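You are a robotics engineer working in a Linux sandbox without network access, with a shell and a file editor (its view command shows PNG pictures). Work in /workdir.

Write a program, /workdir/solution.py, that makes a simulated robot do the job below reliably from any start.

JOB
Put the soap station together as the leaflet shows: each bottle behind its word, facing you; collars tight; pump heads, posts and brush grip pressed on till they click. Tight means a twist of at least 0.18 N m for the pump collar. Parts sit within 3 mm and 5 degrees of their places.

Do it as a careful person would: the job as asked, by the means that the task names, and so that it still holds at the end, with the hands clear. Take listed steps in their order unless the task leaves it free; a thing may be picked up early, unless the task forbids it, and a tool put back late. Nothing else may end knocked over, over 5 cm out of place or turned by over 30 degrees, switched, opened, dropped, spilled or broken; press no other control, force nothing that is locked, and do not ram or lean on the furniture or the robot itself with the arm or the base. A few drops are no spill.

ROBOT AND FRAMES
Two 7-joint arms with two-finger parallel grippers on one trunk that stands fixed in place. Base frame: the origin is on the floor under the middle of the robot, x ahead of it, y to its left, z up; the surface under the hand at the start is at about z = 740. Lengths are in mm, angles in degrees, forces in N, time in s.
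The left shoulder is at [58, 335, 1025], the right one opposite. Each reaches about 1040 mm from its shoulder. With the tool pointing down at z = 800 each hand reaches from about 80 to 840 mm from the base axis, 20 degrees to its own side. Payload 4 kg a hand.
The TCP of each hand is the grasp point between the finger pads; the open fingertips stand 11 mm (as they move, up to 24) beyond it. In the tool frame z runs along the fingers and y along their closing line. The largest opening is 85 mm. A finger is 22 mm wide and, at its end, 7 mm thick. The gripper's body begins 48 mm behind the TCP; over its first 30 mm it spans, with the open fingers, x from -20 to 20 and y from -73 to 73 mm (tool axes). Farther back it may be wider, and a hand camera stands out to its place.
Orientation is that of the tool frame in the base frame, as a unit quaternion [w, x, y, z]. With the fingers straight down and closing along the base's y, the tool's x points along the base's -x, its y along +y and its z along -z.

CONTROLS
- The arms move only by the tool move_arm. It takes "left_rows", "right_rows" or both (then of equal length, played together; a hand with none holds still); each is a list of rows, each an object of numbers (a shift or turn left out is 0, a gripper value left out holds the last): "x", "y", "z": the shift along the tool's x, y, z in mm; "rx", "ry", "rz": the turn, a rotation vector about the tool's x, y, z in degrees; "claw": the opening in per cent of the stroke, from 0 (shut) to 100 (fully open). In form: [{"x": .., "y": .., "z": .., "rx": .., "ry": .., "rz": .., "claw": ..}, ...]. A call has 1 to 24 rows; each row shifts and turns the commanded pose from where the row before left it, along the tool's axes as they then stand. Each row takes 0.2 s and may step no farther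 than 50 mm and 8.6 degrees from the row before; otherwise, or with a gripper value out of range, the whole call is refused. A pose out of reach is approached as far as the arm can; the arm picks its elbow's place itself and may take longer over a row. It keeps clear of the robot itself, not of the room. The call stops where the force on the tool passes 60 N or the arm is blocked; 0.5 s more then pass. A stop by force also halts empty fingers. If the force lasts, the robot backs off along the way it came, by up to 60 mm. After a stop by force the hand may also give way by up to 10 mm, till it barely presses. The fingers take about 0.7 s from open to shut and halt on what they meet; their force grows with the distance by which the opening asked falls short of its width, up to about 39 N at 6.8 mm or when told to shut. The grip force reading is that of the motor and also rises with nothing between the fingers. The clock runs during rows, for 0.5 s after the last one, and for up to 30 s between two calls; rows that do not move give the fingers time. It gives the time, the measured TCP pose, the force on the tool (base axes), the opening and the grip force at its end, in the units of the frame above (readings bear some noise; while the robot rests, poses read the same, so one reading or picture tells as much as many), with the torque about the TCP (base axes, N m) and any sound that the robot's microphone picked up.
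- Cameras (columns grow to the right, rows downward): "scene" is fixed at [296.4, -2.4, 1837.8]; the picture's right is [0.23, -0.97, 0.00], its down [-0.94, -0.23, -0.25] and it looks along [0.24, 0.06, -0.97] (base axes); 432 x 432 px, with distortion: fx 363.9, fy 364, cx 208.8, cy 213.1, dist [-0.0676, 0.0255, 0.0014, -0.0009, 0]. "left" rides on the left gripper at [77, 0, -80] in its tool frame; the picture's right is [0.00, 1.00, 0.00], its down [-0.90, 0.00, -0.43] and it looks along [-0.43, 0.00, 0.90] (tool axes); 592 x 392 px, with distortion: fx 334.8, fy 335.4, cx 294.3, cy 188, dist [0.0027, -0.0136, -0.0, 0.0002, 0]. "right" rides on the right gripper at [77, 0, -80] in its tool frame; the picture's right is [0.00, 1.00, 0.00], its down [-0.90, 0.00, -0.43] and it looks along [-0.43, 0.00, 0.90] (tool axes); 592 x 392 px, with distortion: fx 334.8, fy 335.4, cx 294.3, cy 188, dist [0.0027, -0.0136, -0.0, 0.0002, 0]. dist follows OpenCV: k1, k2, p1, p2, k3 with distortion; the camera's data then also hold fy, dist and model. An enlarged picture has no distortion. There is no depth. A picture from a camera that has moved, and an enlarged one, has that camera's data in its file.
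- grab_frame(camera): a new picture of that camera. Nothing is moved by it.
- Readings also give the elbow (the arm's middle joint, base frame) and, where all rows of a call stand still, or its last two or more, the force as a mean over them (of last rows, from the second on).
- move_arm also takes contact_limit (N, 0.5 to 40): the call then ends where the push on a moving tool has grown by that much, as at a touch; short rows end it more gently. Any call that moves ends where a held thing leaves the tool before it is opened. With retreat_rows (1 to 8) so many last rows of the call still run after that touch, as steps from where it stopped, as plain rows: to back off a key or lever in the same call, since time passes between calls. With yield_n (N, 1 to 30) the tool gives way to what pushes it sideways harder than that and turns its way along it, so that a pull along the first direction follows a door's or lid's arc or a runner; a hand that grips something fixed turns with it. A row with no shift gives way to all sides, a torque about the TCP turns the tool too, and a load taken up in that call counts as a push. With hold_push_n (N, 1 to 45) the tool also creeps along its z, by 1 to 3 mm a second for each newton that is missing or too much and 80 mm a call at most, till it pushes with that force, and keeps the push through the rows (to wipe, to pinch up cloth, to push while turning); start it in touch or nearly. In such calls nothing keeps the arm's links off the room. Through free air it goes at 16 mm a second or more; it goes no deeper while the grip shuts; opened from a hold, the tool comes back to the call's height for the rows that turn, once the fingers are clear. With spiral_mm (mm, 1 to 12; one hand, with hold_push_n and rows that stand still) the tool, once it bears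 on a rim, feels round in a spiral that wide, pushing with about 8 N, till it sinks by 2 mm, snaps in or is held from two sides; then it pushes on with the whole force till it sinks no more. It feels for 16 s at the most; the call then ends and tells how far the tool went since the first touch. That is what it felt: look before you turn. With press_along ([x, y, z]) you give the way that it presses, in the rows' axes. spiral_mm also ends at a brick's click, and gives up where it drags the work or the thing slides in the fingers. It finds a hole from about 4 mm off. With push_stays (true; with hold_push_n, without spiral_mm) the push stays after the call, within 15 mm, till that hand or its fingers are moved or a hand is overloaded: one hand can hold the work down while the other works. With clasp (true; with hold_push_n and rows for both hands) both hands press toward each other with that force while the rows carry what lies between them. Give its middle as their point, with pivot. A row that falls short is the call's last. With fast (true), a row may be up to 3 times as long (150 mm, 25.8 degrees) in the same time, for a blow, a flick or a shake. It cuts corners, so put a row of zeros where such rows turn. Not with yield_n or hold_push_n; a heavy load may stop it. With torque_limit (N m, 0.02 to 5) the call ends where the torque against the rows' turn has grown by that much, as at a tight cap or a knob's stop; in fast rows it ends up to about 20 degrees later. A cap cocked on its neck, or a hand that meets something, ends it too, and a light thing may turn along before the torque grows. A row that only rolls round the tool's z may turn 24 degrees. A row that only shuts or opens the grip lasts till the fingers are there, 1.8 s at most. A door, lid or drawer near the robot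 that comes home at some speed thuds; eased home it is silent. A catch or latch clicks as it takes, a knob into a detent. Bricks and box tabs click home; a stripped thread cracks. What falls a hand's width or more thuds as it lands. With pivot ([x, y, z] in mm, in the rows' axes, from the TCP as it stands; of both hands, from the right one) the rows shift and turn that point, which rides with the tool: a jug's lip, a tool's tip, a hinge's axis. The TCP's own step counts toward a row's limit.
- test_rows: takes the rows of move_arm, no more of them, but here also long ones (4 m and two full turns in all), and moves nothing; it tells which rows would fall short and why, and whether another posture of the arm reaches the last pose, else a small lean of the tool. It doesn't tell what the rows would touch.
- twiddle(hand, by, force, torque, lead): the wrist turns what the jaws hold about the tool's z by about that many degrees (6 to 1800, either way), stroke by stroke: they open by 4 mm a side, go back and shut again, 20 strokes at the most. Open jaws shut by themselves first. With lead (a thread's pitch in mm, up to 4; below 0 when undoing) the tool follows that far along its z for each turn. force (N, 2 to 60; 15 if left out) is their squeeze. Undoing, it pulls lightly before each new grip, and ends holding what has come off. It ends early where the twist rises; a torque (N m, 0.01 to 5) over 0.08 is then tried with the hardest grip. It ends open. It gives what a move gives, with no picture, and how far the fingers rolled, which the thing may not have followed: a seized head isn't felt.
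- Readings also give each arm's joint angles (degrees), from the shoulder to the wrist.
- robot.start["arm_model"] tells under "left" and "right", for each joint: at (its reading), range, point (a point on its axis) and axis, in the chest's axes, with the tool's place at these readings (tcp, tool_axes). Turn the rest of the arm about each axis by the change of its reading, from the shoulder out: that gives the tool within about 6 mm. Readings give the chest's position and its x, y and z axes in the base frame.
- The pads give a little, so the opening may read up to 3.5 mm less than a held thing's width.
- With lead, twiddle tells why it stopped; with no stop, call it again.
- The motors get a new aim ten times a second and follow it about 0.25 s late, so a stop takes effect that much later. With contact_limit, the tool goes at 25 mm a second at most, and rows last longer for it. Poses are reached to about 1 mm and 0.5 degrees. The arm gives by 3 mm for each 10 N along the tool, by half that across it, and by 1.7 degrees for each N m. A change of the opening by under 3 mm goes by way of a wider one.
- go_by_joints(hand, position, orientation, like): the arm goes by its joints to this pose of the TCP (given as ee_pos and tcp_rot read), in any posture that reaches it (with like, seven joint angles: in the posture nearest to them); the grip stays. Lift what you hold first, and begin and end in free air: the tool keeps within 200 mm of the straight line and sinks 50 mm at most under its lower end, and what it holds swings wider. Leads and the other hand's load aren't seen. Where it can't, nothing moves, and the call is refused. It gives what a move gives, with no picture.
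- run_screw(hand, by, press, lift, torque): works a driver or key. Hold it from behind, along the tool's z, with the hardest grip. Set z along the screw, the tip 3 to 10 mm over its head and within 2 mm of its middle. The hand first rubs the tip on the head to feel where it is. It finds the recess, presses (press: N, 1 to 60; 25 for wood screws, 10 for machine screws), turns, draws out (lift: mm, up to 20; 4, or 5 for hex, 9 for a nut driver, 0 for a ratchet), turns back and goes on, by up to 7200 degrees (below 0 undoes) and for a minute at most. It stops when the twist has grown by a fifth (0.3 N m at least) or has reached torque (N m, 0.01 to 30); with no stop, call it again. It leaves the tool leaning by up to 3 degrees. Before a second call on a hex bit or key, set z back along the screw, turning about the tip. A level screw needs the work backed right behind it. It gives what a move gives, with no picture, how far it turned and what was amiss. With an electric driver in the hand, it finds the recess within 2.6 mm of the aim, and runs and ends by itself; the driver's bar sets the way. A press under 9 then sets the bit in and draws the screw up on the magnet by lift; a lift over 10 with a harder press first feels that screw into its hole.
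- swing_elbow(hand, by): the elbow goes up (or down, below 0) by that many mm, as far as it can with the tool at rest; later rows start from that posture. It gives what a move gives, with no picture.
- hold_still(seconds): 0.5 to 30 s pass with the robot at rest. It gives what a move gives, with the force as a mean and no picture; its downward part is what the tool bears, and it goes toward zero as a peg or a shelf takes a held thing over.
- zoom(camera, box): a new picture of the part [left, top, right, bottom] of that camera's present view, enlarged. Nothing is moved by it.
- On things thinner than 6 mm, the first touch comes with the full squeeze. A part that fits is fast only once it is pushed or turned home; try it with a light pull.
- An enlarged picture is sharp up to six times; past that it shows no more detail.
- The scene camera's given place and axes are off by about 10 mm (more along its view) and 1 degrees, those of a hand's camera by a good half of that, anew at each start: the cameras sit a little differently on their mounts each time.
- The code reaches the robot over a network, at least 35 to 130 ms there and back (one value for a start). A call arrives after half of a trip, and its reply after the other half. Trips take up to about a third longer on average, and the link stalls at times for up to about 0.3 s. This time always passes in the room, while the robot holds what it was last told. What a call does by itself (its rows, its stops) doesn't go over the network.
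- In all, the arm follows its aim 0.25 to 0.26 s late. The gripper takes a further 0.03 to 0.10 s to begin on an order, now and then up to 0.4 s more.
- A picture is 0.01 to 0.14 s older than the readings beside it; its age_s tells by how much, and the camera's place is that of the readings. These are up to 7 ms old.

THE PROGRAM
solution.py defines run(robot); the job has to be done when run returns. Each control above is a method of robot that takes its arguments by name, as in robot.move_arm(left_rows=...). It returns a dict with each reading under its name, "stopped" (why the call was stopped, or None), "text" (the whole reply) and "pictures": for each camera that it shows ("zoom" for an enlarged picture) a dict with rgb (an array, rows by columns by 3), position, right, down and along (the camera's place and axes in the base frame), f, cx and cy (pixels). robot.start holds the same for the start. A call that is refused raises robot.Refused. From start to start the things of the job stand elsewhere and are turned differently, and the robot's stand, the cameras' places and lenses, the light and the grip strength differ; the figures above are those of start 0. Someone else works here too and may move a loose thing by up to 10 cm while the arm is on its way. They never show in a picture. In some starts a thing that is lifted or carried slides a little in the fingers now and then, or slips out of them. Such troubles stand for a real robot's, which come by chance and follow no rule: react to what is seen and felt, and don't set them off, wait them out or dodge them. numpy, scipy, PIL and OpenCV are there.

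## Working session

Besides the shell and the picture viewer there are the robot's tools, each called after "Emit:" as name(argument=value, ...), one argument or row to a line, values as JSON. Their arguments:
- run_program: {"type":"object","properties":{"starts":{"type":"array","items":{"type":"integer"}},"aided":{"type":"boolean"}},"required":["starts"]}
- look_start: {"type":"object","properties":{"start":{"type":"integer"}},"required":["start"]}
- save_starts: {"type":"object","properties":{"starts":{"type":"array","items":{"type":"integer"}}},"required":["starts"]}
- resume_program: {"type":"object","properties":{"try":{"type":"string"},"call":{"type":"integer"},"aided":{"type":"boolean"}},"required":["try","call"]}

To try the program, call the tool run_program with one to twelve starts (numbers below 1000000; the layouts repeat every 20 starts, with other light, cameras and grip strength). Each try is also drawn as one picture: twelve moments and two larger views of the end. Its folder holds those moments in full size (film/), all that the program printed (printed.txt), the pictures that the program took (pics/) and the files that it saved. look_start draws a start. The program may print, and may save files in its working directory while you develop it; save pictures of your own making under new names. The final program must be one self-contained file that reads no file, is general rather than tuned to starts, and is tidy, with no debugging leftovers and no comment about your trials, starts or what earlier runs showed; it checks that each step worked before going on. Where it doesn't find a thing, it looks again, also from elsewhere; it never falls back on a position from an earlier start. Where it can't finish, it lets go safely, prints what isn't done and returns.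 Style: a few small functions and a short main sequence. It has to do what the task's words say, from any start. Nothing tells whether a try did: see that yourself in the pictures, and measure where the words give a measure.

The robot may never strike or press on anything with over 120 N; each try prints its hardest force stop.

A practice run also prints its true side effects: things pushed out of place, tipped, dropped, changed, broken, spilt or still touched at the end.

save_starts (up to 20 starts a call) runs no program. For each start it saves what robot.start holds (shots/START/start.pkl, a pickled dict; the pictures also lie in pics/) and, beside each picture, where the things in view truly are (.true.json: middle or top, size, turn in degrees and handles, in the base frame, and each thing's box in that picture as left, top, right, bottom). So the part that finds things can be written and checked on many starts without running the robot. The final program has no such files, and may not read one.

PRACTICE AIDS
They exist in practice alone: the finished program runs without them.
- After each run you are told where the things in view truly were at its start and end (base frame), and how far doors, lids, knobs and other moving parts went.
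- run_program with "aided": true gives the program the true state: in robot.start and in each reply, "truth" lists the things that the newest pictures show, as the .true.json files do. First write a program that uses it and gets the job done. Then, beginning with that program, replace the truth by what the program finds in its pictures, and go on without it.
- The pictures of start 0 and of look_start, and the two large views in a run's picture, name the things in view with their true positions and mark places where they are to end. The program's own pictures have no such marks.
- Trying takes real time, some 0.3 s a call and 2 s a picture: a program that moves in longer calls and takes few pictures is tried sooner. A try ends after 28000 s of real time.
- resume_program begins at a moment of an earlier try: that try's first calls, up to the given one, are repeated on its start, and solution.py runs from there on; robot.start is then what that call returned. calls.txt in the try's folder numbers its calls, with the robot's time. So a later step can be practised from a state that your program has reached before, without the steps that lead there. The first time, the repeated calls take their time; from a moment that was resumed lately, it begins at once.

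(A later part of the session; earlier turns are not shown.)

Emit:
run_program(
  starts=[620,621,622,623,624,625,626,627,628,629],
)

```text
start 620: the program ran to its end; ended at 274 s after 157 calls; force stops 0; side effects: none; picture: runs/038_start620/film.png
truly, at the start (base frame, mm): soap station base middle [623.0, 30.0, 764.0], turned -90.0 degrees; white soap bottle middle [574.0, 335.0, 795.0], turned 15.0 degrees; pump insert middle [679.0, 325.0, 810.0], turned 97.0 degrees; teal soap bottle middle [463.0, 220.0, 795.0], turned -170.0 degrees; pump insert middle [687.0, 265.0, 810.0], turned 97.0 degrees; sponge divider middle [601.0, -188.0, 783.0], turned -94.0 degrees; sponge grate middle [510.0, -423.0, 754.0], turned -113.0 degrees; brush head middle [408.0, 51.0, 762.0], turned 24.0 degrees; cloth rail middle [413.0, -363.0, 746.0], turned 82.0 degrees; pump collar middle [639.0, 431.0, 749.0], turned -13.0 degrees; pump head middle [429.0, -166.0, 749.0], turned 79.0 degrees; rail post middle [597.0, -248.0, 811.0], turned 86.0 degrees; pump collar middle [573.0, 224.0, 749.0], turned 167.0 degrees; pump head middle [425.0, 346.0, 749.0], turned -5.0 degrees; rail post middle [593.0, -301.0, 811.0], turned 86.0 degrees; brush grip middle [735.0, 64.0, 756.0], turned 121.0 degrees
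truly, at the end (base frame, mm): soap station base middle [623.0, 30.0, 764.0], turned -90.0 degrees; white soap bottle middle [517.0, 213.0, 801.0], turned 2.0 degrees; pump insert middle [679.0, 325.0, 810.0], turned 97.0 degrees; teal soap bottle middle [452.0, 218.0, 795.0], turned -178.0 degrees; pump insert middle [687.0, 265.0, 810.0], turned 97.0 degrees; sponge divider middle [610.0, 90.0, 783.0], turned -90.0 degrees; sponge grate middle [610.0, 47.0, 766.0], turned -91.0 degrees; brush head middle [608.0, 135.0, 774.0], turned 62.0 degrees; cloth rail middle [413.0, -363.0, 746.0], turned 82.0 degrees; pump collar middle [639.0, 431.0, 749.0], turned -13.0 degrees; pump head middle [429.0, -166.0, 749.0], turned 79.0 degrees; rail post middle [597.0, -248.0, 811.0], turned 86.0 degrees; pump collar middle [574.0, 224.0, 749.0], turned 167.0 degrees; pump head middle [425.0, 346.0, 749.0], turned -5.0 degrees; rail post middle [593.0, -301.0, 811.0], turned 86.0 degrees; brush grip middle [608.0, 135.0, 802.0], turned 93.0 degrees
truly, parts that move: pizza box lid flap turns from 90 (shut) to 0 (open) degrees: 0 at the start, 0 to 0 on the way, 0 at the end
Not done: HANDS bottle, DISHES bottle, DISHES insert, HANDS insert, DISHES collar, HANDS collar, DISHES pump head, HANDS pump head, left post, right post, cloth rail (I lost sight of a part).

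start 621: the program ran to its end; ended at 889 s after 462 calls; force stops 0; side effects: none; picture: runs/038_start621/film.png
truly, at the start (base frame, mm): soap station base middle [554.0, 12.0, 764.0], turned -93.0 degrees; white soap bottle middle [353.0, 459.0, 795.0], turned -76.0 degrees; pump insert middle [563.0, 367.0, 810.0], turned 90.0 degrees; teal soap bottle middle [452.0, 297.0, 795.0], turned 45.0 degrees; pump insert middle [563.0, 307.0, 810.0], turned 90.0 degrees; sponge divider middle [510.0, -196.0, 783.0], turned -99.0 degrees; sponge grate middle [463.0, -458.0, 754.0], turned -154.0 degrees; brush head middle [322.0, 6.0, 762.0], turned 82.0 degrees; cloth rail middle [384.0, -98.0, 746.0], turned 161.0 degrees; pump collar middle [691.0, 216.0, 749.0], turned 149.0 degrees; pump head middle [439.0, 97.0, 749.0], turned 133.0 degrees; rail post middle [500.0, -255.0, 811.0], turned 81.0 degrees; pump collar middle [325.0, 322.0, 749.0], turned -130.0 degrees; pump head middle [443.0, 177.0, 749.0], turned 10.0 degrees; rail post middle [491.0, -308.0, 811.0], turned 81.0 degrees; brush grip middle [583.0, -388.0, 756.0], turned 50.0 degrees
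truly, at the end (base frame, mm): soap station base middle [554.0, 12.0, 764.0], turned -93.0 degrees; white soap bottle middle [538.0, -39.0, 807.0], turned -93.0 degrees; teal soap bottle middle [536.0, -105.0, 807.0], turned -91.0 degrees; sponge divider middle [545.0, 72.0, 783.0], turned -92.0 degrees; sponge grate middle [542.0, 30.0, 766.0], turned -92.0 degrees; brush head middle [548.0, 117.0, 774.0], turned 117.0 degrees; cloth rail middle [609.0, 78.0, 885.0], turned 87.0 degrees; pump collar middle [536.0, -105.0, 858.0], turned 106.0 degrees; pump head middle [524.0, -38.0, 894.0], turned -93.0 degrees; rail post middle [613.0, 147.0, 833.0], turned 107.0 degrees; pump collar middle [538.0, -39.0, 858.0], turned -177.0 degrees; pump head middle [522.0, -105.0, 894.0], turned -92.0 degrees; rail post middle [606.0, 8.0, 833.0], turned 152.0 degrees; brush grip middle [548.0, 117.0, 802.0], turned 97.0 degrees; pizza box lid flap middle [455.0, -703.0, 741.0], turned to 0.0 degrees (shut 90.0, open 0.0); pump holder middle [563.0, 337.0, 788.0], turned -90.0 degrees
truly, parts that move: pizza box lid flap turns from 90 (shut) to 0 (open) degrees: 0 at the start, 0 to 0 on the way, 0 at the end

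start 622: the program ran to its end; ended at 882 s after 454 calls; force stops 0; side effects: none; picture: runs/038_start622/film.png
truly, at the start (base frame, mm): soap station base middle [523.0, -19.0, 764.0], turned -90.0 degrees; white soap bottle middle [512.0, 372.0, 795.0], turned -108.0 degrees; pump insert middle [616.0, 309.0, 810.0], turned 125.0 degrees; teal soap bottle middle [336.0, 176.0, 795.0], turned -35.0 degrees; pump insert middle [651.0, 260.0, 810.0], turned 125.0 degrees; sponge divider middle [502.0, -244.0, 783.0], turned -106.0 degrees; sponge grate middle [474.0, -460.0, 754.0], turned 106.0 degrees; brush head middle [372.0, -262.0, 762.0], turned 97.0 degrees; cloth rail middle [371.0, -20.0, 746.0], turned -60.0 degrees; pump collar middle [278.0, -26.0, 749.0], turned -6.0 degrees; pump head middle [417.0, 170.0, 749.0], turned -6.0 degrees; rail post middle [486.0, -302.0, 811.0], turned 74.0 degrees; pump collar middle [288.0, -170.0, 749.0], turned 148.0 degrees; pump head middle [334.0, 101.0, 749.0], turned -68.0 degrees; rail post middle [471.0, -353.0, 811.0], turned 74.0 degrees; brush grip middle [330.0, -386.0, 756.0], turned -69.0 degrees
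truly, at the end (base frame, mm): soap station base middle [523.0, -19.0, 764.0], turned -90.0 degrees; white soap bottle middle [510.0, -71.0, 807.0], turned -88.0 degrees; teal soap bottle middle [510.0, -137.0, 807.0], turned -89.0 degrees; sponge divider middle [511.0, 40.0, 783.0], turned -90.0 degrees; sponge grate middle [510.0, -3.0, 766.0], turned 90.0 degrees; brush head middle [511.0, 84.0, 774.0], turned 133.0 degrees; cloth rail middle [574.0, 48.0, 885.0], turned -90.0 degrees; pump collar middle [510.0, -137.0, 858.0], turned -44.0 degrees; pump head middle [496.0, -72.0, 894.0], turned -90.0 degrees; rail post middle [575.0, -21.0, 833.0], turned 104.0 degrees; pump collar middle [510.0, -71.0, 858.0], turned 170.0 degrees; pump head middle [496.0, -137.0, 894.0], turned -89.0 degrees; rail post middle [575.0, 119.0, 833.0], turned 107.0 degrees; brush grip middle [511.0, 84.0, 802.0], turned 20.0 degrees; pizza box lid flap middle [455.0, -753.0, 741.0], turned to 0.0 degrees (shut 90.0, open 0.0); post holder middle [486.0, -296.0, 753.0], turned -106.0 degrees
truly, parts that move: pizza box lid flap turns from 90 (shut) to 0 (open) degrees: 0 at the start, 0 to 0 on the way, 0 at the end

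start 623: the program ran to its end; ended at 908 s after 468 calls; force stops 0; side effects: none; picture: runs/038_start623/film.png
truly, at the start (base frame, mm): soap station base middle [549.0, 114.0, 764.0], turned 79.0 degrees; white soap bottle middle [441.0, 507.0, 795.0], turned -60.0 degrees; pump insert middle [646.0, 444.0, 810.0], turned 88.0 degrees; teal soap bottle middle [523.0, 335.0, 795.0], turned -93.0 degrees; pump insert middle [644.0, 384.0, 810.0], turned 88.0 degrees; sponge divider middle [519.0, -108.0, 783.0], turned -92.0 degrees; sponge grate middle [391.0, -362.0, 754.0], turned 156.0 degrees; brush head middle [404.0, 57.0, 762.0], turned -113.0 degrees; cloth rail middle [355.0, -183.0, 746.0], turned -107.0 degrees; pump collar middle [551.0, 414.0, 749.0], turned 73.0 degrees; pump head middle [376.0, 465.0, 749.0], turned -2.0 degrees; rail post middle [517.0, -168.0, 811.0], turned 88.0 degrees; pump collar middle [381.0, -17.0, 749.0], turned 129.0 degrees; pump head middle [339.0, 366.0, 749.0], turned 160.0 degrees; rail post middle [515.0, -221.0, 811.0], turned 88.0 degrees; brush grip middle [388.0, 177.0, 756.0], turned -166.0 degrees
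truly, at the end (base frame, mm): soap station base middle [549.0, 113.0, 764.0], turned -90.0 degrees; white soap bottle middle [537.0, 62.0, 807.0], turned -89.0 degrees; teal soap bottle middle [537.0, -4.0, 807.0], turned -89.0 degrees; sponge divider middle [536.0, 174.0, 783.0], turned -90.0 degrees; sponge grate middle [536.0, 129.0, 766.0], turned 90.0 degrees; brush head middle [535.0, 219.0, 774.0], turned -82.0 degrees; cloth rail middle [601.0, 181.0, 885.0], turned -90.0 degrees; pump collar middle [537.0, 62.0, 858.0], turned 10.0 degrees; pump head middle [522.0, -5.0, 894.0], turned -90.0 degrees; rail post middle [601.0, 251.0, 833.0], turned 119.0 degrees; pump collar middle [537.0, -4.0, 858.0], turned 129.0 degrees; pump head middle [522.0, 62.0, 894.0], turned -90.0 degrees; rail post middle [601.0, 111.0, 833.0], turned 117.0 degrees; brush grip middle [535.0, 219.0, 802.0], turned 169.0 degrees; pizza box lid flap middle [505.0, -603.0, 741.0], turned to 0.0 degrees (shut 90.0, open 0.0); pizza box left lid wing middle [399.0, -711.0, 741.0], turned to 0.0 degrees (shut 90.0, open 0.0)
truly, parts that move: pizza box lid flap turns from 90 (shut) to 0 (open) degrees: 0 at the start, 0 to 0 on the way, 0 at the end; pizza box left lid wing turns from 90 (shut) to 0 (open) degrees: 0 at the start, 0 to 0 on the way, 0 at the end

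start 624: the program ran to its end; ended at 828 s after 446 calls; force stops 0; side effects: none; picture: runs/038_start624/film.png
truly, at the start (base frame, mm): soap station base middle [532.0, -63.0, 764.0], turned 91.0 degrees; white soap bottle middle [446.0, 358.0, 795.0], turned -51.0 degrees; pump insert middle [521.0, 208.0, 810.0], turned 88.0 degrees; teal soap bottle middle [418.0, 156.0, 795.0], turned -10.0 degrees; pump insert middle [518.0, 148.0, 810.0], turned 88.0 degrees; sponge divider middle [599.0, -302.0, 783.0], turned -83.0 degrees; sponge grate middle [544.0, -569.0, 754.0], turned 120.0 degrees; brush head middle [364.0, -226.0, 762.0], turned 153.0 degrees; cloth rail middle [308.0, -383.0, 746.0], turned -85.0 degrees; pump collar middle [314.0, 10.0, 749.0], turned 49.0 degrees; pump head middle [362.0, -72.0, 749.0], turned -95.0 degrees; rail post middle [607.0, -361.0, 811.0], turned 97.0 degrees; pump collar middle [310.0, 352.0, 749.0], turned 42.0 degrees; pump head middle [389.0, 37.0, 749.0], turned 61.0 degrees; rail post middle [613.0, -414.0, 811.0], turned 97.0 degrees; brush grip middle [378.0, -350.0, 756.0], turned 74.0 degrees
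truly, at the end (base frame, mm): soap station base middle [533.0, -103.0, 764.0], turned -90.0 degrees; white soap bottle middle [520.0, -155.0, 807.0], turned -89.0 degrees; teal soap bottle middle [521.0, -220.0, 807.0], turned -89.0 degrees; sponge divider middle [519.0, -42.0, 783.0], turned -90.0 degrees; sponge grate middle [519.0, -87.0, 766.0], turned 91.0 degrees; brush head middle [519.0, 3.0, 774.0], turned 167.0 degrees; cloth rail middle [584.0, -35.0, 885.0], turned -90.0 degrees; pump collar middle [521.0, -220.0, 858.0], turned 5.0 degrees; pump head middle [507.0, -220.0, 894.0], turned -89.0 degrees; rail post middle [584.0, 36.0, 833.0], turned 146.0 degrees; pump collar middle [520.0, -155.0, 858.0], turned 2.0 degrees; pump head middle [506.0, -155.0, 894.0], turned -90.0 degrees; rail post middle [585.0, -104.0, 833.0], turned 130.0 degrees; brush grip middle [519.0, 3.0, 802.0], turned 106.0 degrees; pizza box lid flap middle [455.0, -803.0, 741.0], turned to 0.0 degrees (shut 90.0, open 0.0); post holder middle [606.0, -356.0, 753.0], turned -83.0 degrees
truly, parts that move: pizza box lid flap turns from 90 (shut) to 0 (open) degrees: 0 at the start, 0 to 0 on the way, 0 at the end

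start 625: the program ran to its end; ended at 936 s after 490 calls; force stops 0; side effects: none; picture: runs/038_start625/film.png
truly, at the start (base frame, mm): soap station base middle [598.0, -48.0, 764.0], turned -93.0 degrees; white soap bottle middle [386.0, 325.0, 795.0], turned -65.0 degrees; pump insert middle [596.0, 238.0, 810.0], turned 109.0 degrees; teal soap bottle middle [437.0, 224.0, 795.0], turned 82.0 degrees; pump insert middle [615.0, 181.0, 810.0], turned 109.0 degrees; sponge divider middle [604.0, -249.0, 783.0], turned -89.0 degrees; sponge grate middle [379.0, -463.0, 754.0], turned -42.0 degrees; brush head middle [500.0, -455.0, 762.0], turned 99.0 degrees; cloth rail middle [422.0, -272.0, 746.0], turned 167.0 degrees; pump collar middle [646.0, 348.0, 749.0], turned -152.0 degrees; pump head middle [357.0, 64.0, 749.0], turned 174.0 degrees; rail post middle [604.0, -309.0, 811.0], turned 91.0 degrees; pump collar middle [482.0, 90.0, 749.0], turned -73.0 degrees; pump head middle [344.0, 199.0, 749.0], turned 90.0 degrees; rail post middle [605.0, -362.0, 811.0], turned 91.0 degrees; brush grip middle [468.0, -131.0, 756.0], turned 172.0 degrees
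truly, at the end (base frame, mm): soap station base middle [598.0, -48.0, 764.0], turned -93.0 degrees; white soap bottle middle [582.0, -99.0, 807.0], turned -91.0 degrees; pump insert middle [578.0, -165.0, 836.0], turned 80.0 degrees; teal soap bottle middle [578.0, -164.0, 807.0], turned -91.0 degrees; pump insert middle [582.0, -98.0, 836.0], turned 75.0 degrees; sponge divider middle [588.0, 14.0, 783.0], turned -93.0 degrees; sponge grate middle [587.0, -30.0, 766.0], turned -93.0 degrees; brush head middle [592.0, 59.0, 774.0], turned 145.0 degrees; cloth rail middle [654.0, 17.0, 885.0], turned -93.0 degrees; pump collar middle [582.0, -99.0, 858.0], turned 170.0 degrees; pump head middle [568.0, -98.0, 894.0], turned -93.0 degrees; rail post middle [650.0, -53.0, 833.0], turned 12.0 degrees; pump collar middle [578.0, -164.0, 858.0], turned -114.0 degrees; pump head middle [564.0, -164.0, 894.0], turned -94.0 degrees; rail post middle [658.0, 87.0, 833.0], turned 119.0 degrees; brush grip middle [592.0, 59.0, 802.0], turned -174.0 degrees

start 626: the program ran to its end; ended at 760 s after 407 calls; force stops 0; side effects: none; picture: runs/038_start626/film.png
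truly, at the start (base frame, mm): soap station base middle [618.0, 54.0, 764.0], turned -88.0 degrees; white soap bottle middle [443.0, 435.0, 795.0], turned -173.0 degrees; pump insert middle [664.0, 331.0, 810.0], turned 105.0 degrees; teal soap bottle middle [550.0, 279.0, 795.0], turned -48.0 degrees; pump insert middle [680.0, 273.0, 810.0], turned 105.0 degrees; sponge divider middle [678.0, -209.0, 783.0], turned -78.0 degrees; sponge grate middle [485.0, -381.0, 754.0], turned 135.0 degrees; brush head middle [509.0, -217.0, 762.0], turned -124.0 degrees; cloth rail middle [446.0, 14.0, 746.0], turned 46.0 degrees; pump collar middle [466.0, 172.0, 749.0], turned -99.0 degrees; pump head middle [487.0, 351.0, 749.0], turned -97.0 degrees; rail post middle [691.0, -268.0, 811.0], turned 102.0 degrees; pump collar middle [408.0, 148.0, 749.0], turned 131.0 degrees; pump head middle [737.0, -25.0, 749.0], turned -178.0 degrees; rail post middle [701.0, -320.0, 811.0], turned 102.0 degrees; brush grip middle [740.0, 98.0, 756.0], turned -80.0 degrees
truly, at the end (base frame, mm): soap station base middle [618.0, 54.0, 764.0], turned -88.0 degrees; white soap bottle middle [607.0, 2.0, 807.0], turned -89.0 degrees; teal soap bottle middle [609.0, -65.0, 807.0], turned -87.0 degrees; sponge divider middle [603.0, 113.0, 783.0], turned -88.0 degrees; sponge grate middle [603.0, 70.0, 766.0], turned 92.0 degrees; brush head middle [603.0, 158.0, 774.0], turned -134.0 degrees; cloth rail middle [668.0, 124.0, 885.0], turned 92.0 degrees; rail post middle [666.0, 194.0, 833.0], turned 154.0 degrees; pump head middle [593.0, 1.0, 894.0], turned -89.0 degrees; rail post middle [671.0, 54.0, 833.0], turned 136.0 degrees; brush grip middle [603.0, 158.0, 802.0], turned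 -100.0 degrees; pizza box lid flap middle [555.0, -703.0, 741.0], turned to 0.0 degrees (shut 90.0, open 0.0); pizza box left lid wing middle [449.0, -811.0, 741.0], turned to 0.0 degrees (shut 90.0, open 0.0); pizza box lid middle [555.0, -814.0, 741.0], turned to 0.0 degrees (shut 90.0, open 0.0)
truly, parts that move: pizza box lid flap turns from 90 (shut) to 0 (open) degrees: 0 at the start, 0 to 0 on the way, 0 at the end; pizza box left lid wing turns from 90 (shut) to 0 (open) degrees: 0 at the start, 0 to 0 on the way, 0 at the end; pizza box lid turns from 90 (shut) to 0 (open) degrees: 0 at the start, 0 to 0 on the way, 0 at the end

start 627: the program ran to its end; ended at 1035 s after 529 calls; force stops 0; side effects: none; picture: runs/038_start627/film.png
truly, at the start (base frame, mm): soap station base middle [613.0, 0.0, 764.0], turned -92.0 degrees; white soap bottle middle [474.0, 321.0, 795.0], turned 24.0 degrees; pump insert middle [607.0, 276.0, 810.0], turned 85.0 degrees; teal soap bottle middle [459.0, 181.0, 795.0], turned 37.0 degrees; pump insert middle [602.0, 217.0, 810.0], turned 85.0 degrees; sponge divider middle [630.0, -293.0, 783.0], turned -97.0 degrees; sponge grate middle [484.0, -427.0, 754.0], turned 165.0 degrees; brush head middle [418.0, -276.0, 762.0], turned -80.0 degrees; cloth rail middle [394.0, -136.0, 746.0], turned 123.0 degrees; pump collar middle [433.0, 85.0, 749.0], turned -167.0 degrees; pump head middle [394.0, 289.0, 749.0], turned 118.0 degrees; rail post middle [623.0, -352.0, 811.0], turned 83.0 degrees; pump collar middle [491.0, -241.0, 749.0], turned 13.0 degrees; pump head middle [341.0, 123.0, 749.0], turned -12.0 degrees; rail post middle [616.0, -405.0, 811.0], turned 83.0 degrees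; brush grip middle [352.0, -400.0, 756.0], turned 67.0 degrees
truly, at the end (base frame, mm): soap station base middle [613.0, 0.0, 764.0], turned -92.0 degrees; white soap bottle middle [600.0, -51.0, 807.0], turned -92.0 degrees; teal soap bottle middle [597.0, -117.0, 807.0], turned -91.0 degrees; pump insert middle [600.0, -50.0, 836.0], turned -47.0 degrees; sponge divider middle [603.0, 61.0, 783.0], turned -92.0 degrees; sponge grate middle [601.0, 16.0, 766.0], turned 89.0 degrees; brush head middle [604.0, 106.0, 774.0], turned -73.0 degrees; cloth rail middle [667.0, 67.0, 885.0], turned 88.0 degrees; pump collar middle [597.0, -117.0, 858.0], turned 169.0 degrees; pump head middle [585.0, -50.0, 894.0], turned -91.0 degrees; rail post middle [670.0, 137.0, 833.0], turned 115.0 degrees; pump collar middle [600.0, -51.0, 858.0], turned 28.0 degrees; pump head middle [583.0, -117.0, 894.0], turned -91.0 degrees; rail post middle [665.0, -3.0, 833.0], turned -30.0 degrees; brush grip middle [604.0, 106.0, 802.0], turned 34.0 degrees; post holder middle [622.0, -347.0, 753.0], turned -98.0 degrees

start 628: the program ran to its end; ended at 821 s after 416 calls; force stops 0; side effects: none; picture: runs/038_start628/film.png
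truly, at the start (base frame, mm): soap station base middle [555.0, 153.0, 764.0], turned -92.0 degrees; white soap bottle middle [405.0, 545.0, 795.0], turned -125.0 degrees; pump insert middle [565.0, 461.0, 810.0], turned 98.0 degrees; teal soap bottle middle [386.0, 393.0, 795.0], turned -96.0 degrees; pump insert middle [573.0, 402.0, 810.0], turned 98.0 degrees; sponge divider middle [580.0, -62.0, 783.0], turned -103.0 degrees; sponge grate middle [339.0, -339.0, 754.0], turned -77.0 degrees; brush head middle [394.0, -69.0, 762.0], turned 179.0 degrees; cloth rail middle [281.0, -175.0, 746.0], turned 85.0 degrees; pump collar middle [332.0, 293.0, 749.0], turned 37.0 degrees; pump head middle [474.0, 350.0, 749.0], turned 133.0 degrees; rail post middle [567.0, -120.0, 811.0], turned 77.0 degrees; pump collar middle [308.0, -35.0, 749.0], turned -177.0 degrees; pump head middle [398.0, 316.0, 749.0], turned 139.0 degrees; rail post middle [555.0, -172.0, 811.0], turned 77.0 degrees; brush grip middle [342.0, -135.0, 756.0], turned -15.0 degrees
truly, at the end (base frame, mm): soap station base middle [555.0, 153.0, 764.0], turned -92.0 degrees; white soap bottle middle [541.0, 102.0, 807.0], turned -91.0 degrees; teal soap bottle middle [539.0, 35.0, 807.0], turned -92.0 degrees; sponge divider middle [544.0, 214.0, 783.0], turned -92.0 degrees; sponge grate middle [542.0, 170.0, 766.0], turned 88.0 degrees; brush head middle [546.0, 257.0, 774.0], turned -132.0 degrees; cloth rail middle [609.0, 219.0, 885.0], turned 88.0 degrees; pump collar middle [541.0, 102.0, 858.0], turned 10.0 degrees; pump head middle [527.0, 103.0, 894.0], turned -93.0 degrees; rail post middle [612.0, 289.0, 833.0], turned 106.0 degrees; pump collar middle [539.0, 35.0, 858.0],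 turned -168.0 degrees; pump head middle [524.0, 35.0, 894.0], turned -92.0 degrees; rail post middle [607.0, 149.0, 833.0], turned 126.0 degrees; brush grip middle [546.0, 257.0, 802.0], turned 34.0 degrees; pizza box lid flap middle [455.0, -603.0, 741.0], turned to 0.0 degrees (shut 90.0, open 0.0); pizza box left lid wing middle [349.0, -711.0, 741.0], turned to 0.0 degrees (shut 90.0, open 0.0)
truly, parts that move: pizza box lid flap turns from 90 (shut) to 0 (open) degrees: 0 at the start, 0 to 0 on the way, 0 at the end; pizza box left lid wing turns from 90 (shut) to 0 (open) degrees: 0 at the start, 0 to 0 on the way, 0 at the end

start 629: the program ran to its end; ended at 952 s after 506 calls; force stops 0; side effects: none; picture: runs/038_start629/film.png
truly, at the start (base frame, mm): soap station base middle [475.0, -22.0, 764.0], turned 177.0 degrees; white soap bottle middle [323.0, 365.0, 795.0], turned -178.0 degrees; pump insert middle [610.0, 188.0, 810.0], turned 89.0 degrees; teal soap bottle middle [498.0, 114.0, 795.0], turned 41.0 degrees; pump insert middle [609.0, 128.0, 810.0], turned 89.0 degrees; sponge divider middle [521.0, -319.0, 783.0], turned -100.0 degrees; sponge grate middle [366.0, -437.0, 754.0], turned 121.0 degrees; brush head middle [504.0, -152.0, 762.0], turned 120.0 degrees; cloth rail middle [297.0, -286.0, 746.0], turned -74.0 degrees; pump collar middle [418.0, 261.0, 749.0], turned -74.0 degrees; pump head middle [297.0, 156.0, 749.0], turned -133.0 degrees; rail post middle [510.0, -378.0, 811.0], turned 80.0 degrees; pump collar middle [286.0, -54.0, 749.0], turned 4.0 degrees; pump head middle [388.0, -155.0, 749.0], turned -163.0 degrees; rail post middle [500.0, -430.0, 811.0], turned 80.0 degrees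; brush grip middle [393.0, -263.0, 756.0], turned 154.0 degrees
truly, at the end (base frame, mm): soap station base middle [476.0, -62.0, 764.0], turned -90.0 degrees; white soap bottle middle [462.0, -113.0, 807.0], turned -90.0 degrees; teal soap bottle middle [463.0, -180.0, 807.0], turned -90.0 degrees; pump insert middle [462.0, -114.0, 836.0], turned 61.0 degrees; sponge divider middle [463.0, -2.0, 783.0], turned -90.0 degrees; sponge grate middle [464.0, -46.0, 766.0], turned 89.0 degrees; brush head middle [465.0, 44.0, 774.0], turned 95.0 degrees; cloth rail middle [529.0, 6.0, 885.0], turned -90.0 degrees; pump collar middle [462.0, -113.0, 858.0], turned -117.0 degrees; pump head middle [449.0, -180.0, 894.0], turned -90.0 degrees; rail post middle [529.0, 75.0, 833.0], turned 127.0 degrees; pump collar middle [463.0, -180.0, 858.0], turned -45.0 degrees; pump head middle [447.0, -114.0, 894.0], turned -91.0 degrees; rail post middle [528.0, -65.0, 833.0], turned 130.0 degrees; brush grip middle [465.0, 44.0, 802.0], turned -174.0 degrees; post holder middle [511.0, -373.0, 753.0], turned -100.0 degrees
```

```bash
cd /workdir; cat /tmp/sheet.py; tail -32 runs/038_start620/calls.txt | cut -c1-220; ls runs/038_start620/pics | tail -30
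```

```text
import sys,glob,os
from PIL import Image,ImageDraw
d=sys.argv[1]; a=int(sys.argv[2]); b=int(sys.argv[3]); step=int(sys.argv[4]) if len(sys.argv)>4 else 1
fs=[f for f in sorted(glob.glob(d+'/pics/*.png')) if a<=int(os.path.basename(f).split('_')[0])<=b][::step]
W,H=int(os.environ.get('W',197)),int(os.environ.get('H',131)); n=int(os.environ.get('N',8))
im=Image.new('RGB',(W*n,H*((len(fs)+n-1)//n)))
for i,f in enumerate(fs):
    p=Image.open(f).convert('RGB'); p.thumbnail((W,H)); im.paste(p,(i%n*W,i//n*H)); ImageDraw.Draw(im).text((i%n*W,i//n*H),os.path.basename(f)[:-4],fill=(255,255,0))
im.save(sys.argv[5] if len(sys.argv)>5 else '/tmp/m.png'); print(len(fs),im.size)
126 213.0 s move_arm
127 213.0 s grab_frame
128 214.1 s move_arm
129 217.8 s move_arm
130 220.6 s move_arm
131 221.5 s move_arm
132 222.7 s move_arm
133 222.8 s test_rows
134 224.0 s move_arm
135 226.7 s move_arm
136 227.7 s move_arm
137 227.7 s grab_frame
138 228.7 s move_arm
139 229.7 s move_arm
140 232.4 s move_arm
141 234.0 s move_arm
142 234.1 s grab_frame
143 235.3 s move_arm
144 238.3 s move_arm
145 239.4 s move_arm
146 244.6 s move_arm
147 244.7 s grab_frame
148 248.6 s move_arm
149 248.7 s grab_frame
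150 252.7 s move_arm
151 252.7 s grab_frame
152 257.2 s move_arm
153 259.8 s move_arm
154 259.8 s grab_frame
155 264.4 s move_arm
156 264.4 s grab_frame
157 274.2 s move_arm
118_left.json
118_left.png
123_left.json
123_left.png
128_left.json
128_left.png
132_left.json
132_left.png
138_left.json
138_left.png
143_left.json
143_left.png
148_left.json
148_left.png
152_left.json
152_left.png
163_left.json
163_left.png
169_left.json
169_left.png
174_left.json
174_left.png
177_left.json
177_left.png
179_left.json
179_left.png
183_left.json
183_left.png
185_left.json
185_left.png
```

View /workdir/runs/038_start620/film.png

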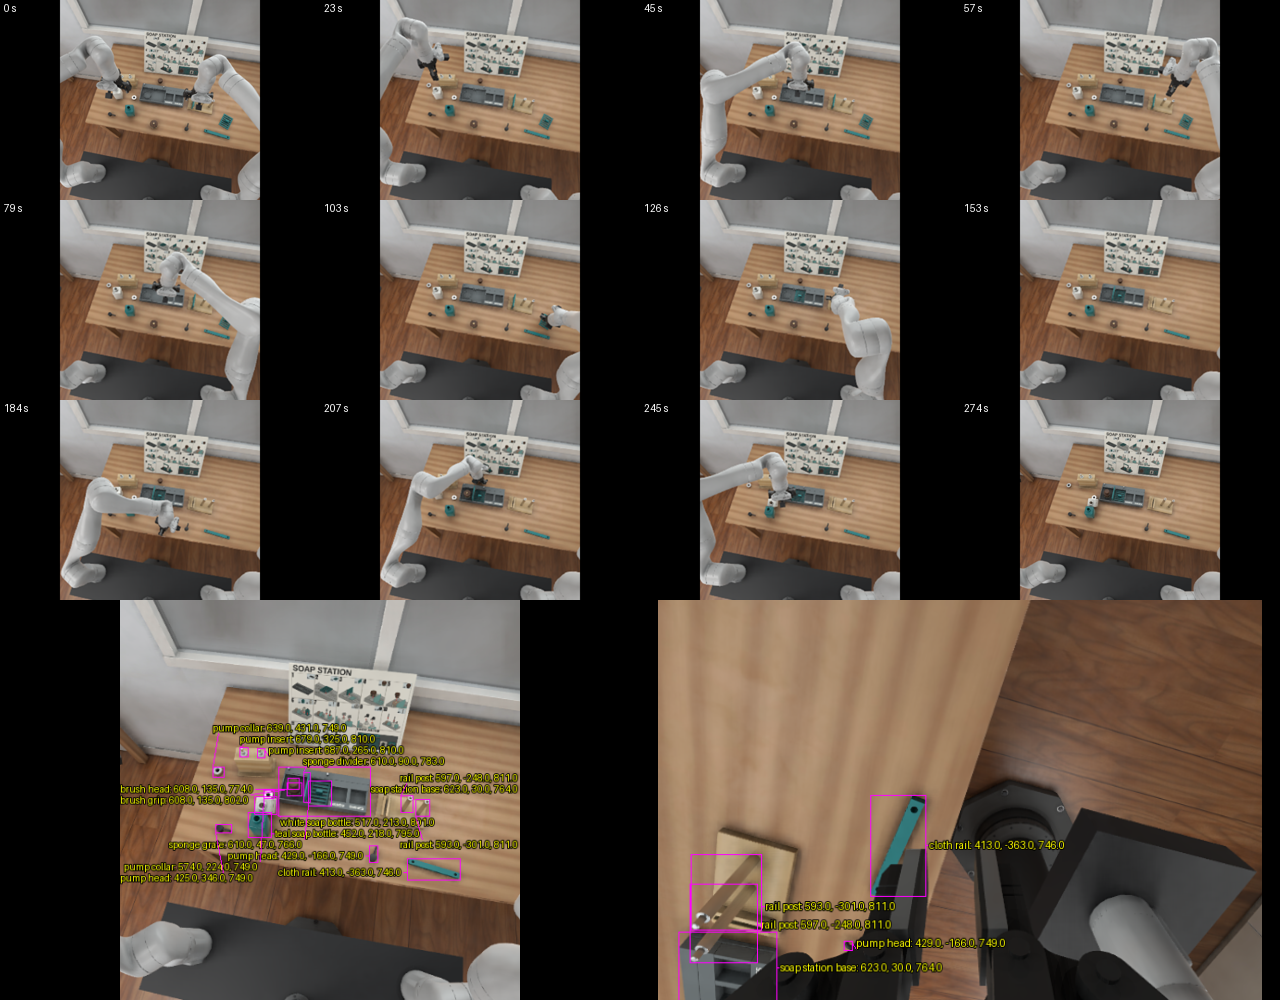

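```bash
cd /workdir && W=444 H=294 N=3 python /tmp/sheet.py runs/038_start620 163 800 1 /tmp/m1.png; cat src/c_see.py src/d_find.py; cat dev/dv.py
```

```text
7 (1332, 882)


# ---------------------------------------------------------------- seeing

# Ranges of log(R/G), log(G/B) and log(G), each counted from the table's own colour.
COLOURS = {"table": ((-0.07, 0.07), (-0.07, 0.07), (-0.35, 0.3)),
           "teal": ((-9, -0.55), (-0.45, -0.15), (-2, 1)),
           "grey": ((-0.38, -0.22), (-0.36, -0.22), (-1.2, 0.05)),
           "white": ((-0.3, -0.15), (-0.32, -0.15), (0.2, 2)),
           "steel": ((-0.3, -0.14), (-0.33, -0.16), (-0.15, 2)),
           "cream": ((-0.27, -0.14), (-0.19, -0.06), (0.25, 2)),
           "black": ((-0.33, -0.15), (-0.35, -0.15), (-9, -0.4)),
           "brown": ((-0.08, 0.3), (-0.18, 0.03), (-1.6, -0.35))}


def camera_pose(picture):
    T = pose(picture["position"])
    T[:3, :3] = Rotation.from_matrix(np.c_[picture["right"], picture["down"], picture["along"]]).as_matrix()
    return T


class View:
    """A hand camera's picture without distortion. The fingers are masked out."""

    def __init__(self, picture, arm):
        self.arm, self.tool, self.told = arm, arm.T, camera_pose(picture)
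        fx, fy, distortion = picture["f"], picture.get("fy", picture["f"]), np.array(picture.get("dist", [0.0] * 5))
        self.K = np.array([[fx, 0, picture["cx"]], [0, fy, picture["cy"]], [0, 0, 1]])
        maps = cv2.initUndistortRectifyMap(self.K, distortion, None, self.K, picture["rgb"].shape[1::-1], cv2.CV_32FC1)
        rgb = cv2.remap(picture["rgb"].astype(np.float32), *maps, cv2.INTER_CUBIC, borderMode=cv2.BORDER_REPLICATE)
        self.image = np.log(cv2.GaussianBlur(rgb, (0, 0), 0.7).clip(0) + 20)
        self.free = self.beside(Thing(Shape(*fingers(arm.opening)), arm.T), 4)
        self.free[[0, 1, -2, -1]] = self.free[:, [0, 1, -2, -1]] = 0
        red, green, blue = np.log(cv2.GaussianBlur(rgb, (0, 0), 1).clip(0) + 4).transpose(2, 0, 1)
        wooden = (abs(red - green - 0.24) < 0.14) & (abs(green - blue - 0.3) < 0.14) & (green > 4.2)
        self.tones = [tone - np.median(tone[wooden] if wooden.any() else tone)
                      for tone in (red - green, green - blue, green)]

    @property
    def T(self):
        return self.told @ self.arm.camera_error

    def project(self, points):
        q = apply(inv(self.T), points) @ self.K.T
        return q[..., :2] / q[..., 2:].clip(1)

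    @staticmethod
    def read(image, pixels):
        return cv2.remap(image, np.float32(pixels), None, cv2.INTER_LINEAR)

    def colour(self, *names):
        """How well each pixel matches one of the colours, from 0 to 1."""
        outside = [[np.maximum(low - tone, tone - high) / margin
                    for tone, (low, high), margin in zip(self.tones, COLOURS[name], (0.08, 0.08, 0.2))]
                   for name in names]
        return (1 - np.max(outside, axis=1).min(0)).clip(0, 1)

    def beside(self, thing, margin):
        """A mask of the pixels that lie farther than margin from the thing."""
        mask = np.ones(self.image.shape[:2], np.float32)
        for stack in thing.kind.hoops:
            corners = self.project(apply(thing.T, stack.reshape(-1, 3))).clip(-9000, 9000)
            cv2.fillConvexPoly(mask, cv2.convexHull(corners.round().astype(np.int32)), 0)
        return cv2.erode(mask, np.ones((2 * margin + 1,) * 2))

    def level_edges(self):
        """How clear an edge is at each pixel, as a vector at twice its angle on a level plane."""
        image = cv2.GaussianBlur(self.image, (0, 0), 350 / (self.T[2, 3] - TABLE))
        across, down = (cv2.Sobel(image, -1, *order, scale=1 / 8) for order in ((1, 0), (0, 1)))
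        rows, columns = np.indices(image.shape[:2], np.float32)[..., None]
        plane = np.complex64(self.K @ self.T[:2, :3].T @ (1, 1j))
        doubled = ((across * (plane[0] - columns * plane[2]) + down * (plane[1] - rows * plane[2])) ** 2).sum(2)
        strength = (across ** 2 + down ** 2).sum(2)
        return doubled / (abs(doubled) + 1e-6) * strength / (strength + 0.001)

    def shows(self, points, things):
        """Which points lie in the picture with neither a finger nor one of the things before them."""
        seen = self.read(self.free, self.project(points)[None])[0] > 0.99
        seen[seen] = unhidden(points[seen], self.T[:3, 3], things)
        return seen

    def snap(self, T, points, directions, reach):
        """Seek an edge across the model's at each point; give the points with one, its pixel and its normal."""
        pixels = self.project(apply(T, points))
        along = self.project(apply(T, points + 0.2 * directions)) - pixels
        normal = along[:, ::-1] * (1, -1) / norm(along, axis=1, keepdims=True).clip(1e-9)
        offsets = np.arange(-reach - 1, reach + 1.1, 0.5)
        track = pixels[:, None] + offsets[:, None] * normal[:, None]
        tangent = normal[:, None, ::-1] * (1, -1)
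        strip = sum(self.read(self.image, track + side * tangent) for side in (-1.5, 0, 1.5)) / 3
        slope = norm(strip[:, 2:] - strip[:, :-2], axis=2) * (self.read(self.free, track)[:, 1:-1] > 0.99)
        before, peak, after = slope[:, :-2], slope[:, 1:-1], slope[:, 2:]
        is_edge = (peak > np.maximum(before, after)) & (peak > 0.025)
        merit = is_edge * np.sqrt(peak) * np.exp(-(offsets[2:-2] / reach) ** 2)
        best = np.arange(len(points)), merit.argmax(1)
        bend = (before + after - 2 * peak)[best].clip(None, -1e-6)
        shift = offsets[2:-2][best[1]] + 0.25 * (before - after)[best] / bend
        found = merit[best] > 0
        return points[found], (pixels + shift[:, None] * normal)[found], normal[found]


def unhidden(points, eye, things):
    """March from each point to the eye and tell which ways pass through nothing."""
    rays = (eye - points) / norm(eye - points, axis=1, keepdims=True)
    gone, free = np.full(len(points), 1.0), np.ones(len(points), bool)
    for _ in range(24):
        going = np.flatnonzero(free & (gone < 220))
        if not len(going):
            break
        gap = clearance(points[going] + gone[going, None] * rays[going], things)
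        free[going] = gap > -0.25
        gone[going] += np.maximum(gap, 1 + gone[going] / 8)
    return free


def visible_edges(thing, view, others):
    """The thing's edges that the view can show, in the thing's own frame."""
    points, directions = thing.kind.edges(apply(inv(thing.T), view.T[:3, 3]))
    seen = view.shows(apply(thing.T, points), [thing, *others])
    seen &= apply(thing.T, points)[:, 2] > TABLE - 3
    return points[seen], directions[seen]


FLAT, STILL = (20, 20, 0, 0, 0, 10), (1, 1, 0, 0, 0, 1)


def robust_solve(misses, x, scale):
    """Gauss-Newton steps that keep both the misses and x small; far misses count little."""
    for _ in range(4):
        now = misses(x)
        slopes = np.array([misses(x + step) - now for step in 1e-4 * np.eye(len(x))]) / 1e-4
        weighted = slopes / (1 + (now / scale) ** 2)
        x = x - np.linalg.solve(weighted @ slopes.T + 4 * np.eye(len(x)), weighted @ now + 4 * x)
    return x


def fit(thing, views, others=(), reach=8, freedom=FLAT, frame=None, calibrate=False):
    """Move the thing till its edges lie on those in the views; return the share that do, or nan if it is hidden.

    freedom: how far it may have shifted and turned along the axes of frame (the room's, at the thing, if left out).
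    With calibrate, the error of the camera's mount is found along with it.
    """
    start, error = thing.T, views[0].arm.camera_error
    frame = pose(start[:3, 3]) if frame is None else frame
    spread = np.r_[freedom, (10, 10, 10, 1, 1, 1) if calibrate else ()]

    def misses(x):
        thing.T = frame @ nudge(x[:6] * spread[:6]) @ inv(frame) @ start
        if calibrate:
            views[0].arm.camera_error = error @ nudge(x[6:] * spread[6:])
        return np.concatenate([((view.project(apply(thing.T, points)) - pixels) * normal).sum(1)
                               for view, points, pixels, normal in matches])

    x = np.zeros(len(spread))
    for turn, width in enumerate(np.geomspace(reach, 2, 4 if reach < 12 else 6)):
        if turn % 2 == 0:
            edges = [(view, *visible_edges(thing, view, others)) for view in views]
            if sum(len(points) for _, points, _ in edges) < 20:
                return np.nan
        matches = [(view, *view.snap(thing.T, points, directions, width))
                   for view, points, directions in edges if len(points)]
        if sum(len(match[1]) for match in matches) < 12:
            return 0.0
        x = robust_solve(misses, x, width / 4)
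        share = (abs(misses(x)) < 1).sum() / sum(len(points) for _, points, _ in edges)
    return share


class Mosaic:
    """Views laid over each other on level planes, where only what lies at that height agrees."""

    CELL = 2.0

    def __init__(self, views, low, high):
        self.views, self.low = views, complex(*low)
        self.size = tuple(int(n) for n in (np.array(high) - low) / self.CELL)
        self.masks = [view.free for view in views]
        self.edges = [view.level_edges() for view in views]

    def explain(self, thing):
        """Leave the thing's pixels out from now on."""
        self.masks = [mask * view.beside(thing, 2) for mask, view in zip(self.masks, self.views)]

    def layers(self, heights, colours):
        """At each height: the share of views that show one of the colours, and their mean edge."""
        stacks = [np.dstack([np.ones_like(mask), view.colour(*colours), edges.real, edges.imag]) * mask[..., None]
                  for view, mask, edges in zip(self.views, self.masks, self.edges)]
        for z in heights:
            plane = np.array([[self.CELL, 0, self.low.real], [0, self.CELL, self.low.imag], [0, 0, z], [0, 0, 1]])
            total = sum(cv2.warpPerspective(stack, view.K @ inv(view.T)[:3] @ plane, self.size,
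                                            flags=cv2.INTER_LINEAR | cv2.WARP_INVERSE_MAP)
                        for view, stack in zip(self.views, stacks))
            total /= total[..., :1] + 0.3
            yield total[..., 1].copy(), total[..., 2] + 1j * total[..., 3]

    def offsets(self, shifts):
        """Shifts, given as x + iy, as steps through a flattened layer."""
        return (np.round(shifts.imag / self.CELL) * self.size[0] + np.round(shifts.real / self.CELL)).astype(np.int32)

    def spots(self, cells):
        return self.low + self.CELL * (cells % self.size[0] + 1j * (cells // self.size[0]))

    def search(self, kind, rest, area=True):
        """Scores and poses, best first, for a thing that stands or lies as rest does but for its place and yaw."""
        rims, inward, heights = top_rims(Thing(kind, rest))
        levels, counts = np.unique(heights, return_counts=True)
        layers = list(self.layers(levels, kind.colours if lean_of(rest) > 30 else kind.colours[:1]))
        width, least = (45, 0.6) if kind.radius > 100 else (9, 0.12)
        likely = (cv2.blur(layers[counts.argmax()][0], (width, width)) > least) & area
        cells = np.flatnonzero(likely).astype(np.int32)
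        yaws = np.arange(0, 360 if lean_of(rest) > 30 else kind.period or 1, max(2, 200 / kind.span))
        scores = np.zeros((len(yaws), len(cells)))
        for score, turn in zip(scores, np.exp(1j * np.radians(yaws))):
            coloured = edged = 0
            for z, (share, edges) in zip(levels, layers):
                rim, normal = rims[heights == z] * turn, inward[heights == z] * turn
                coloured += share.take(self.offsets(rim + 2.5 * normal)[:, None] + cells, mode="clip").sum(0)
                on_rim = edges.take(self.offsets(rim)[:, None] + cells, mode="clip")
                edged += (np.complex64(normal.conj() ** 2) @ on_rim).real
            score[:] = coloured * edged / len(rims) ** 2
        best, spots, found = scores.max(0), self.spots(cells), []
        while len(found) < 8 and best.max(initial=0) > 0.05:
            k = best.argmax()
            found.append((best[k], pose((spots[k].real, spots[k].imag, 0), yaws[scores[:, k].argmax()]) @ rest))
            best[abs(spots - spots[k]) < 20] = 0
        return found

    def table(self):
        """The share of views that show bare table, and a mask of the table with all that stands in its midst."""
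        share = next(self.layers([TABLE], ["table"]))[0]
        bare = cv2.morphologyEx(np.uint8(share > 0.35), cv2.MORPH_OPEN, np.ones((5, 5)))
        return share, cv2.morphologyEx(np.pad(bare, 50), cv2.MORPH_CLOSE, np.ones((91, 91)))[50:-50, 50:-50] > 0


def top_rims(thing):
    """Up to 80 points of the outlines seen from above and their inward normals, as x + iy, and their heights."""
    eye = thing.T[:3, 3] + (0, 0, 3000)
    points, directions = thing.kind.edges(apply(inv(thing.T), eye))
    points, directions = apply(thing.T, points), directions @ thing.T[:3, :3].T
    keep = unhidden(points, eye, [thing]) & (abs(directions[:, 2]) < 0.5) & (thing.distance(points + (0, 0, 8)) > 0.7)
    keep = np.random.default_rng(0).permutation(np.flatnonzero(keep))[:80]
    points, normals = points[keep], np.cross((0, 0, 1), directions[keep])
    under = points - (0, 0, 1)
    normals *= np.sign(thing.distance(under - normals) - thing.distance(under + normals))[:, None]
    return points[:, :2] @ (1, 1j), normals[:, :2] @ (1, 1j), 2 * np.round(points[:, 2] / 2)


def lettering(bottle, views, others):
    """How a band of letters stands out on the bottle's front, in the largest view of it; nan if none shows it."""
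    points = apply(bottle.T, [[(x, -26, z) for x in range(-19, 20)] for z in range(40, 81)])
    largest, mark = 400, np.nan
    for view in views:
        pixels = view.project(points)
        area = cv2.contourArea(np.float32(pixels[[0, 0, -1, -1], [0, -1, -1, 0]]))
        if area > largest and view.shows(points[::5, ::4].reshape(-1, 3), [bottle, *others]).all():
            bands = np.convolve(view.read(view.image, pixels)[..., 0].mean(1), np.ones(5) / 5, "valid")
            steps = bands[10:-10] - np.array([bands[:-20], bands[20:]])
            largest, mark = area, max(steps.min(0).max(), (-steps).min(0).max())
    return mark


def spout_marks(head, view, turns):
    """For each turn of the pump head: how clearly a dark bar between lighter flanks shows where its spout would be."""
    strips = [[(x, y, 14) for y in range(-35, -16, 2)] for x in (-5.5, -4, -2, 0, 2, 4, 5.5)]
    pixels = view.project(np.concatenate([apply(head.T @ pose(yaw=turn), strips) for turn in turns], axis=1))
    light, free = view.read(view.image, pixels)[..., 1], view.read(view.free, pixels)[2:5].min(0)
    contrast = np.minimum(light[:2].mean(0), light[5:].mean(0)) - light[2:5].mean(0)
    return (free * contrast.clip(0)).reshape(len(turns), -1).mean(1)
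import sys,pickle,time,glob
sys.path.insert(0,'/workdir/dev')
src=''.join(open(f).read() for f in sorted(glob.glob('/workdir/src/[a-y]_*.py')))
src+='''
def log(*a): print(*[f'{x:.2f}' if isinstance(x, float) else x for x in a])
def kind_name(k): return next(n for n, v in globals().items() if v is k and n.isupper())
def log_reply(*a): pass
def log_picture(*a): pass
def log_fit(tag,thing,share): log('FIT',tag,kind_name(thing.kind),float(share),step_of(thing.T))
'''
open('/tmp/sol_dev.py','w').write(src); sys.path.insert(0,'/tmp')
import sol_dev
from sol_dev import *
from show import sheet
np.set_printoptions(precision=2,suppress=True,linewidth=180)
class FA:
    def __init__(s,side='left'): s.camera_error=np.eye(4); s.opening=85; s.T=np.eye(4); s.side=side; s.mounts=[np.eye(4)]
def records(path):
    out=[]
    with open(path,'rb') as f:
        while True:
            try: r=pickle.load(f)
            except EOFError: break
            out+=r if isinstance(r,list) else [r]
    return out
def load(path,cal=None,only=None):
    S=[s for s in records(path) if 'pic' in s]; arms={k:FA(k) for k in('left','right')}
    for k in arms:
        if cal=='run':
            c=[s['cal'] for s in S if s['side']==k]
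            if c and abs(c[-1]-np.eye(4)).max()>0: arms[k].camera_error=c[-1]
            else:
                l=[l for l in open(path.replace('snaps.pk','log.txt')) if 'calibrate '+k in l]
                if l: arms[k].camera_error=nudge(np.array(l[-1].split('[')[2].split(']')[0].split(),float))
        elif cal: arms[k].camera_error=nudge(np.array(cal[k]))
    V=[]
    for i,s in enumerate(S):
        if only is not None and i not in only: V.append(None); continue
        a=arms[s['side']]; a.T=s['T']; a.opening=s['w']; v=View(s['pic'],a); v.rgb=s['pic']['rgb']; v.tag=s['tag']; v.side=s['side']; v.truth=s.get('truth'); v.tool=s['T']; v.t=s.get('t'); V.append(v)
    return V,arms
NAMES={'soap station base':BASE,'sponge grate':GRATE,'sponge divider':DIVIDER,'brush head':BRUSH,'brush grip':GRIP,'white soap bottle':WHITE,'teal soap bottle':TEAL,'pump insert':INSERT,'pump collar':COLLAR,'pump head':HEAD,'rail post':POST,'cloth rail':RAIL}
KN={v:k for k,v in NAMES.items()}
def true_things(truth):
    out=[]
    for t in truth:
        if t['name'] in NAMES:
            k=NAMES[t['name']]; T=pose((*t['centre'][:2],t['centre'][2]-t['size'][2]/2),t['yaw'])
            if k is HEAD: T=T@pose((0,14.6,0))
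            th=Thing(k,T); th.name=t['name']
            if not any(o.kind is k and norm(o.T[:3,3]-T[:3,3])<6 for o in out): out.append(th)
    return out
def undist(v): return (np.exp(v.image)-20).clip(0,255).astype(np.uint8)
def overlay(v,things,scale=1,others=(),crop=None,mask=False):
    im=undist(v)
    if mask: im=(im*(.6+.4*v.free[...,None])+(1-v.free[...,None])*np.array([0,0,60])).clip(0,255).astype(np.uint8)
    im=cv2.resize(im,None,fx=scale,fy=scale,interpolation=cv2.INTER_CUBIC)
    for t in things:
        P,_=visible_edges(t,v,[o for o in list(things)+list(others) if o is not t])
        for p in (v.project(apply(t.T,P))+.5)*scale-.5: cv2.circle(im,(int(p[0]*16),int(p[1]*16)),12,(255,0,0),-1,cv2.LINE_AA,4)
    if crop:
        t=things[0]; c=(v.project(apply(t.T,[0,0,getattr(t.kind,'height',0)*.7]))*scale).astype(int).clip(0,np.array(im.shape[1::-1])-1); im=cv2.copyMakeBorder(im,crop,crop,crop,crop,0); im=im[c[1]+crop//2:c[1]+crop//2*3,c[0]+crop//2:c[0]+crop//2*3]
    return im

def load_pics(run, upto=None):
    """Views from the pics folder of a clean run (tool pose from the nominal mount)."""
    import json,os
    from PIL import Image
    arms={k:FA(k) for k in('left','right')}; V=[]
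    mount=pose((77,0,-79.8)); s,c=np.sin(np.radians(25.42)),np.cos(np.radians(25.42))
    mount[:3,:3]=np.c_[(0,1,0),(-c,0,-s),(-s,0,c)]
    for f in sorted(glob.glob(f'/workdir/runs/{run}/pics/*.png')):
        n,side=os.path.basename(f)[:-4].split('_')
        if n=='000' or side not in arms: continue
        if upto and len(V)>=upto: break
        pic=json.load(open(f[:-4]+'.json')); pic['rgb']=np.array(Image.open(f).convert('RGB'))
        a=arms[side]; a.T=camera_pose(pic)@inv(mount); a.opening=85; v=View(pic,a); v.rgb=pic['rgb']; v.side=side; v.n=n; V.append(v)
    return V,arms
```

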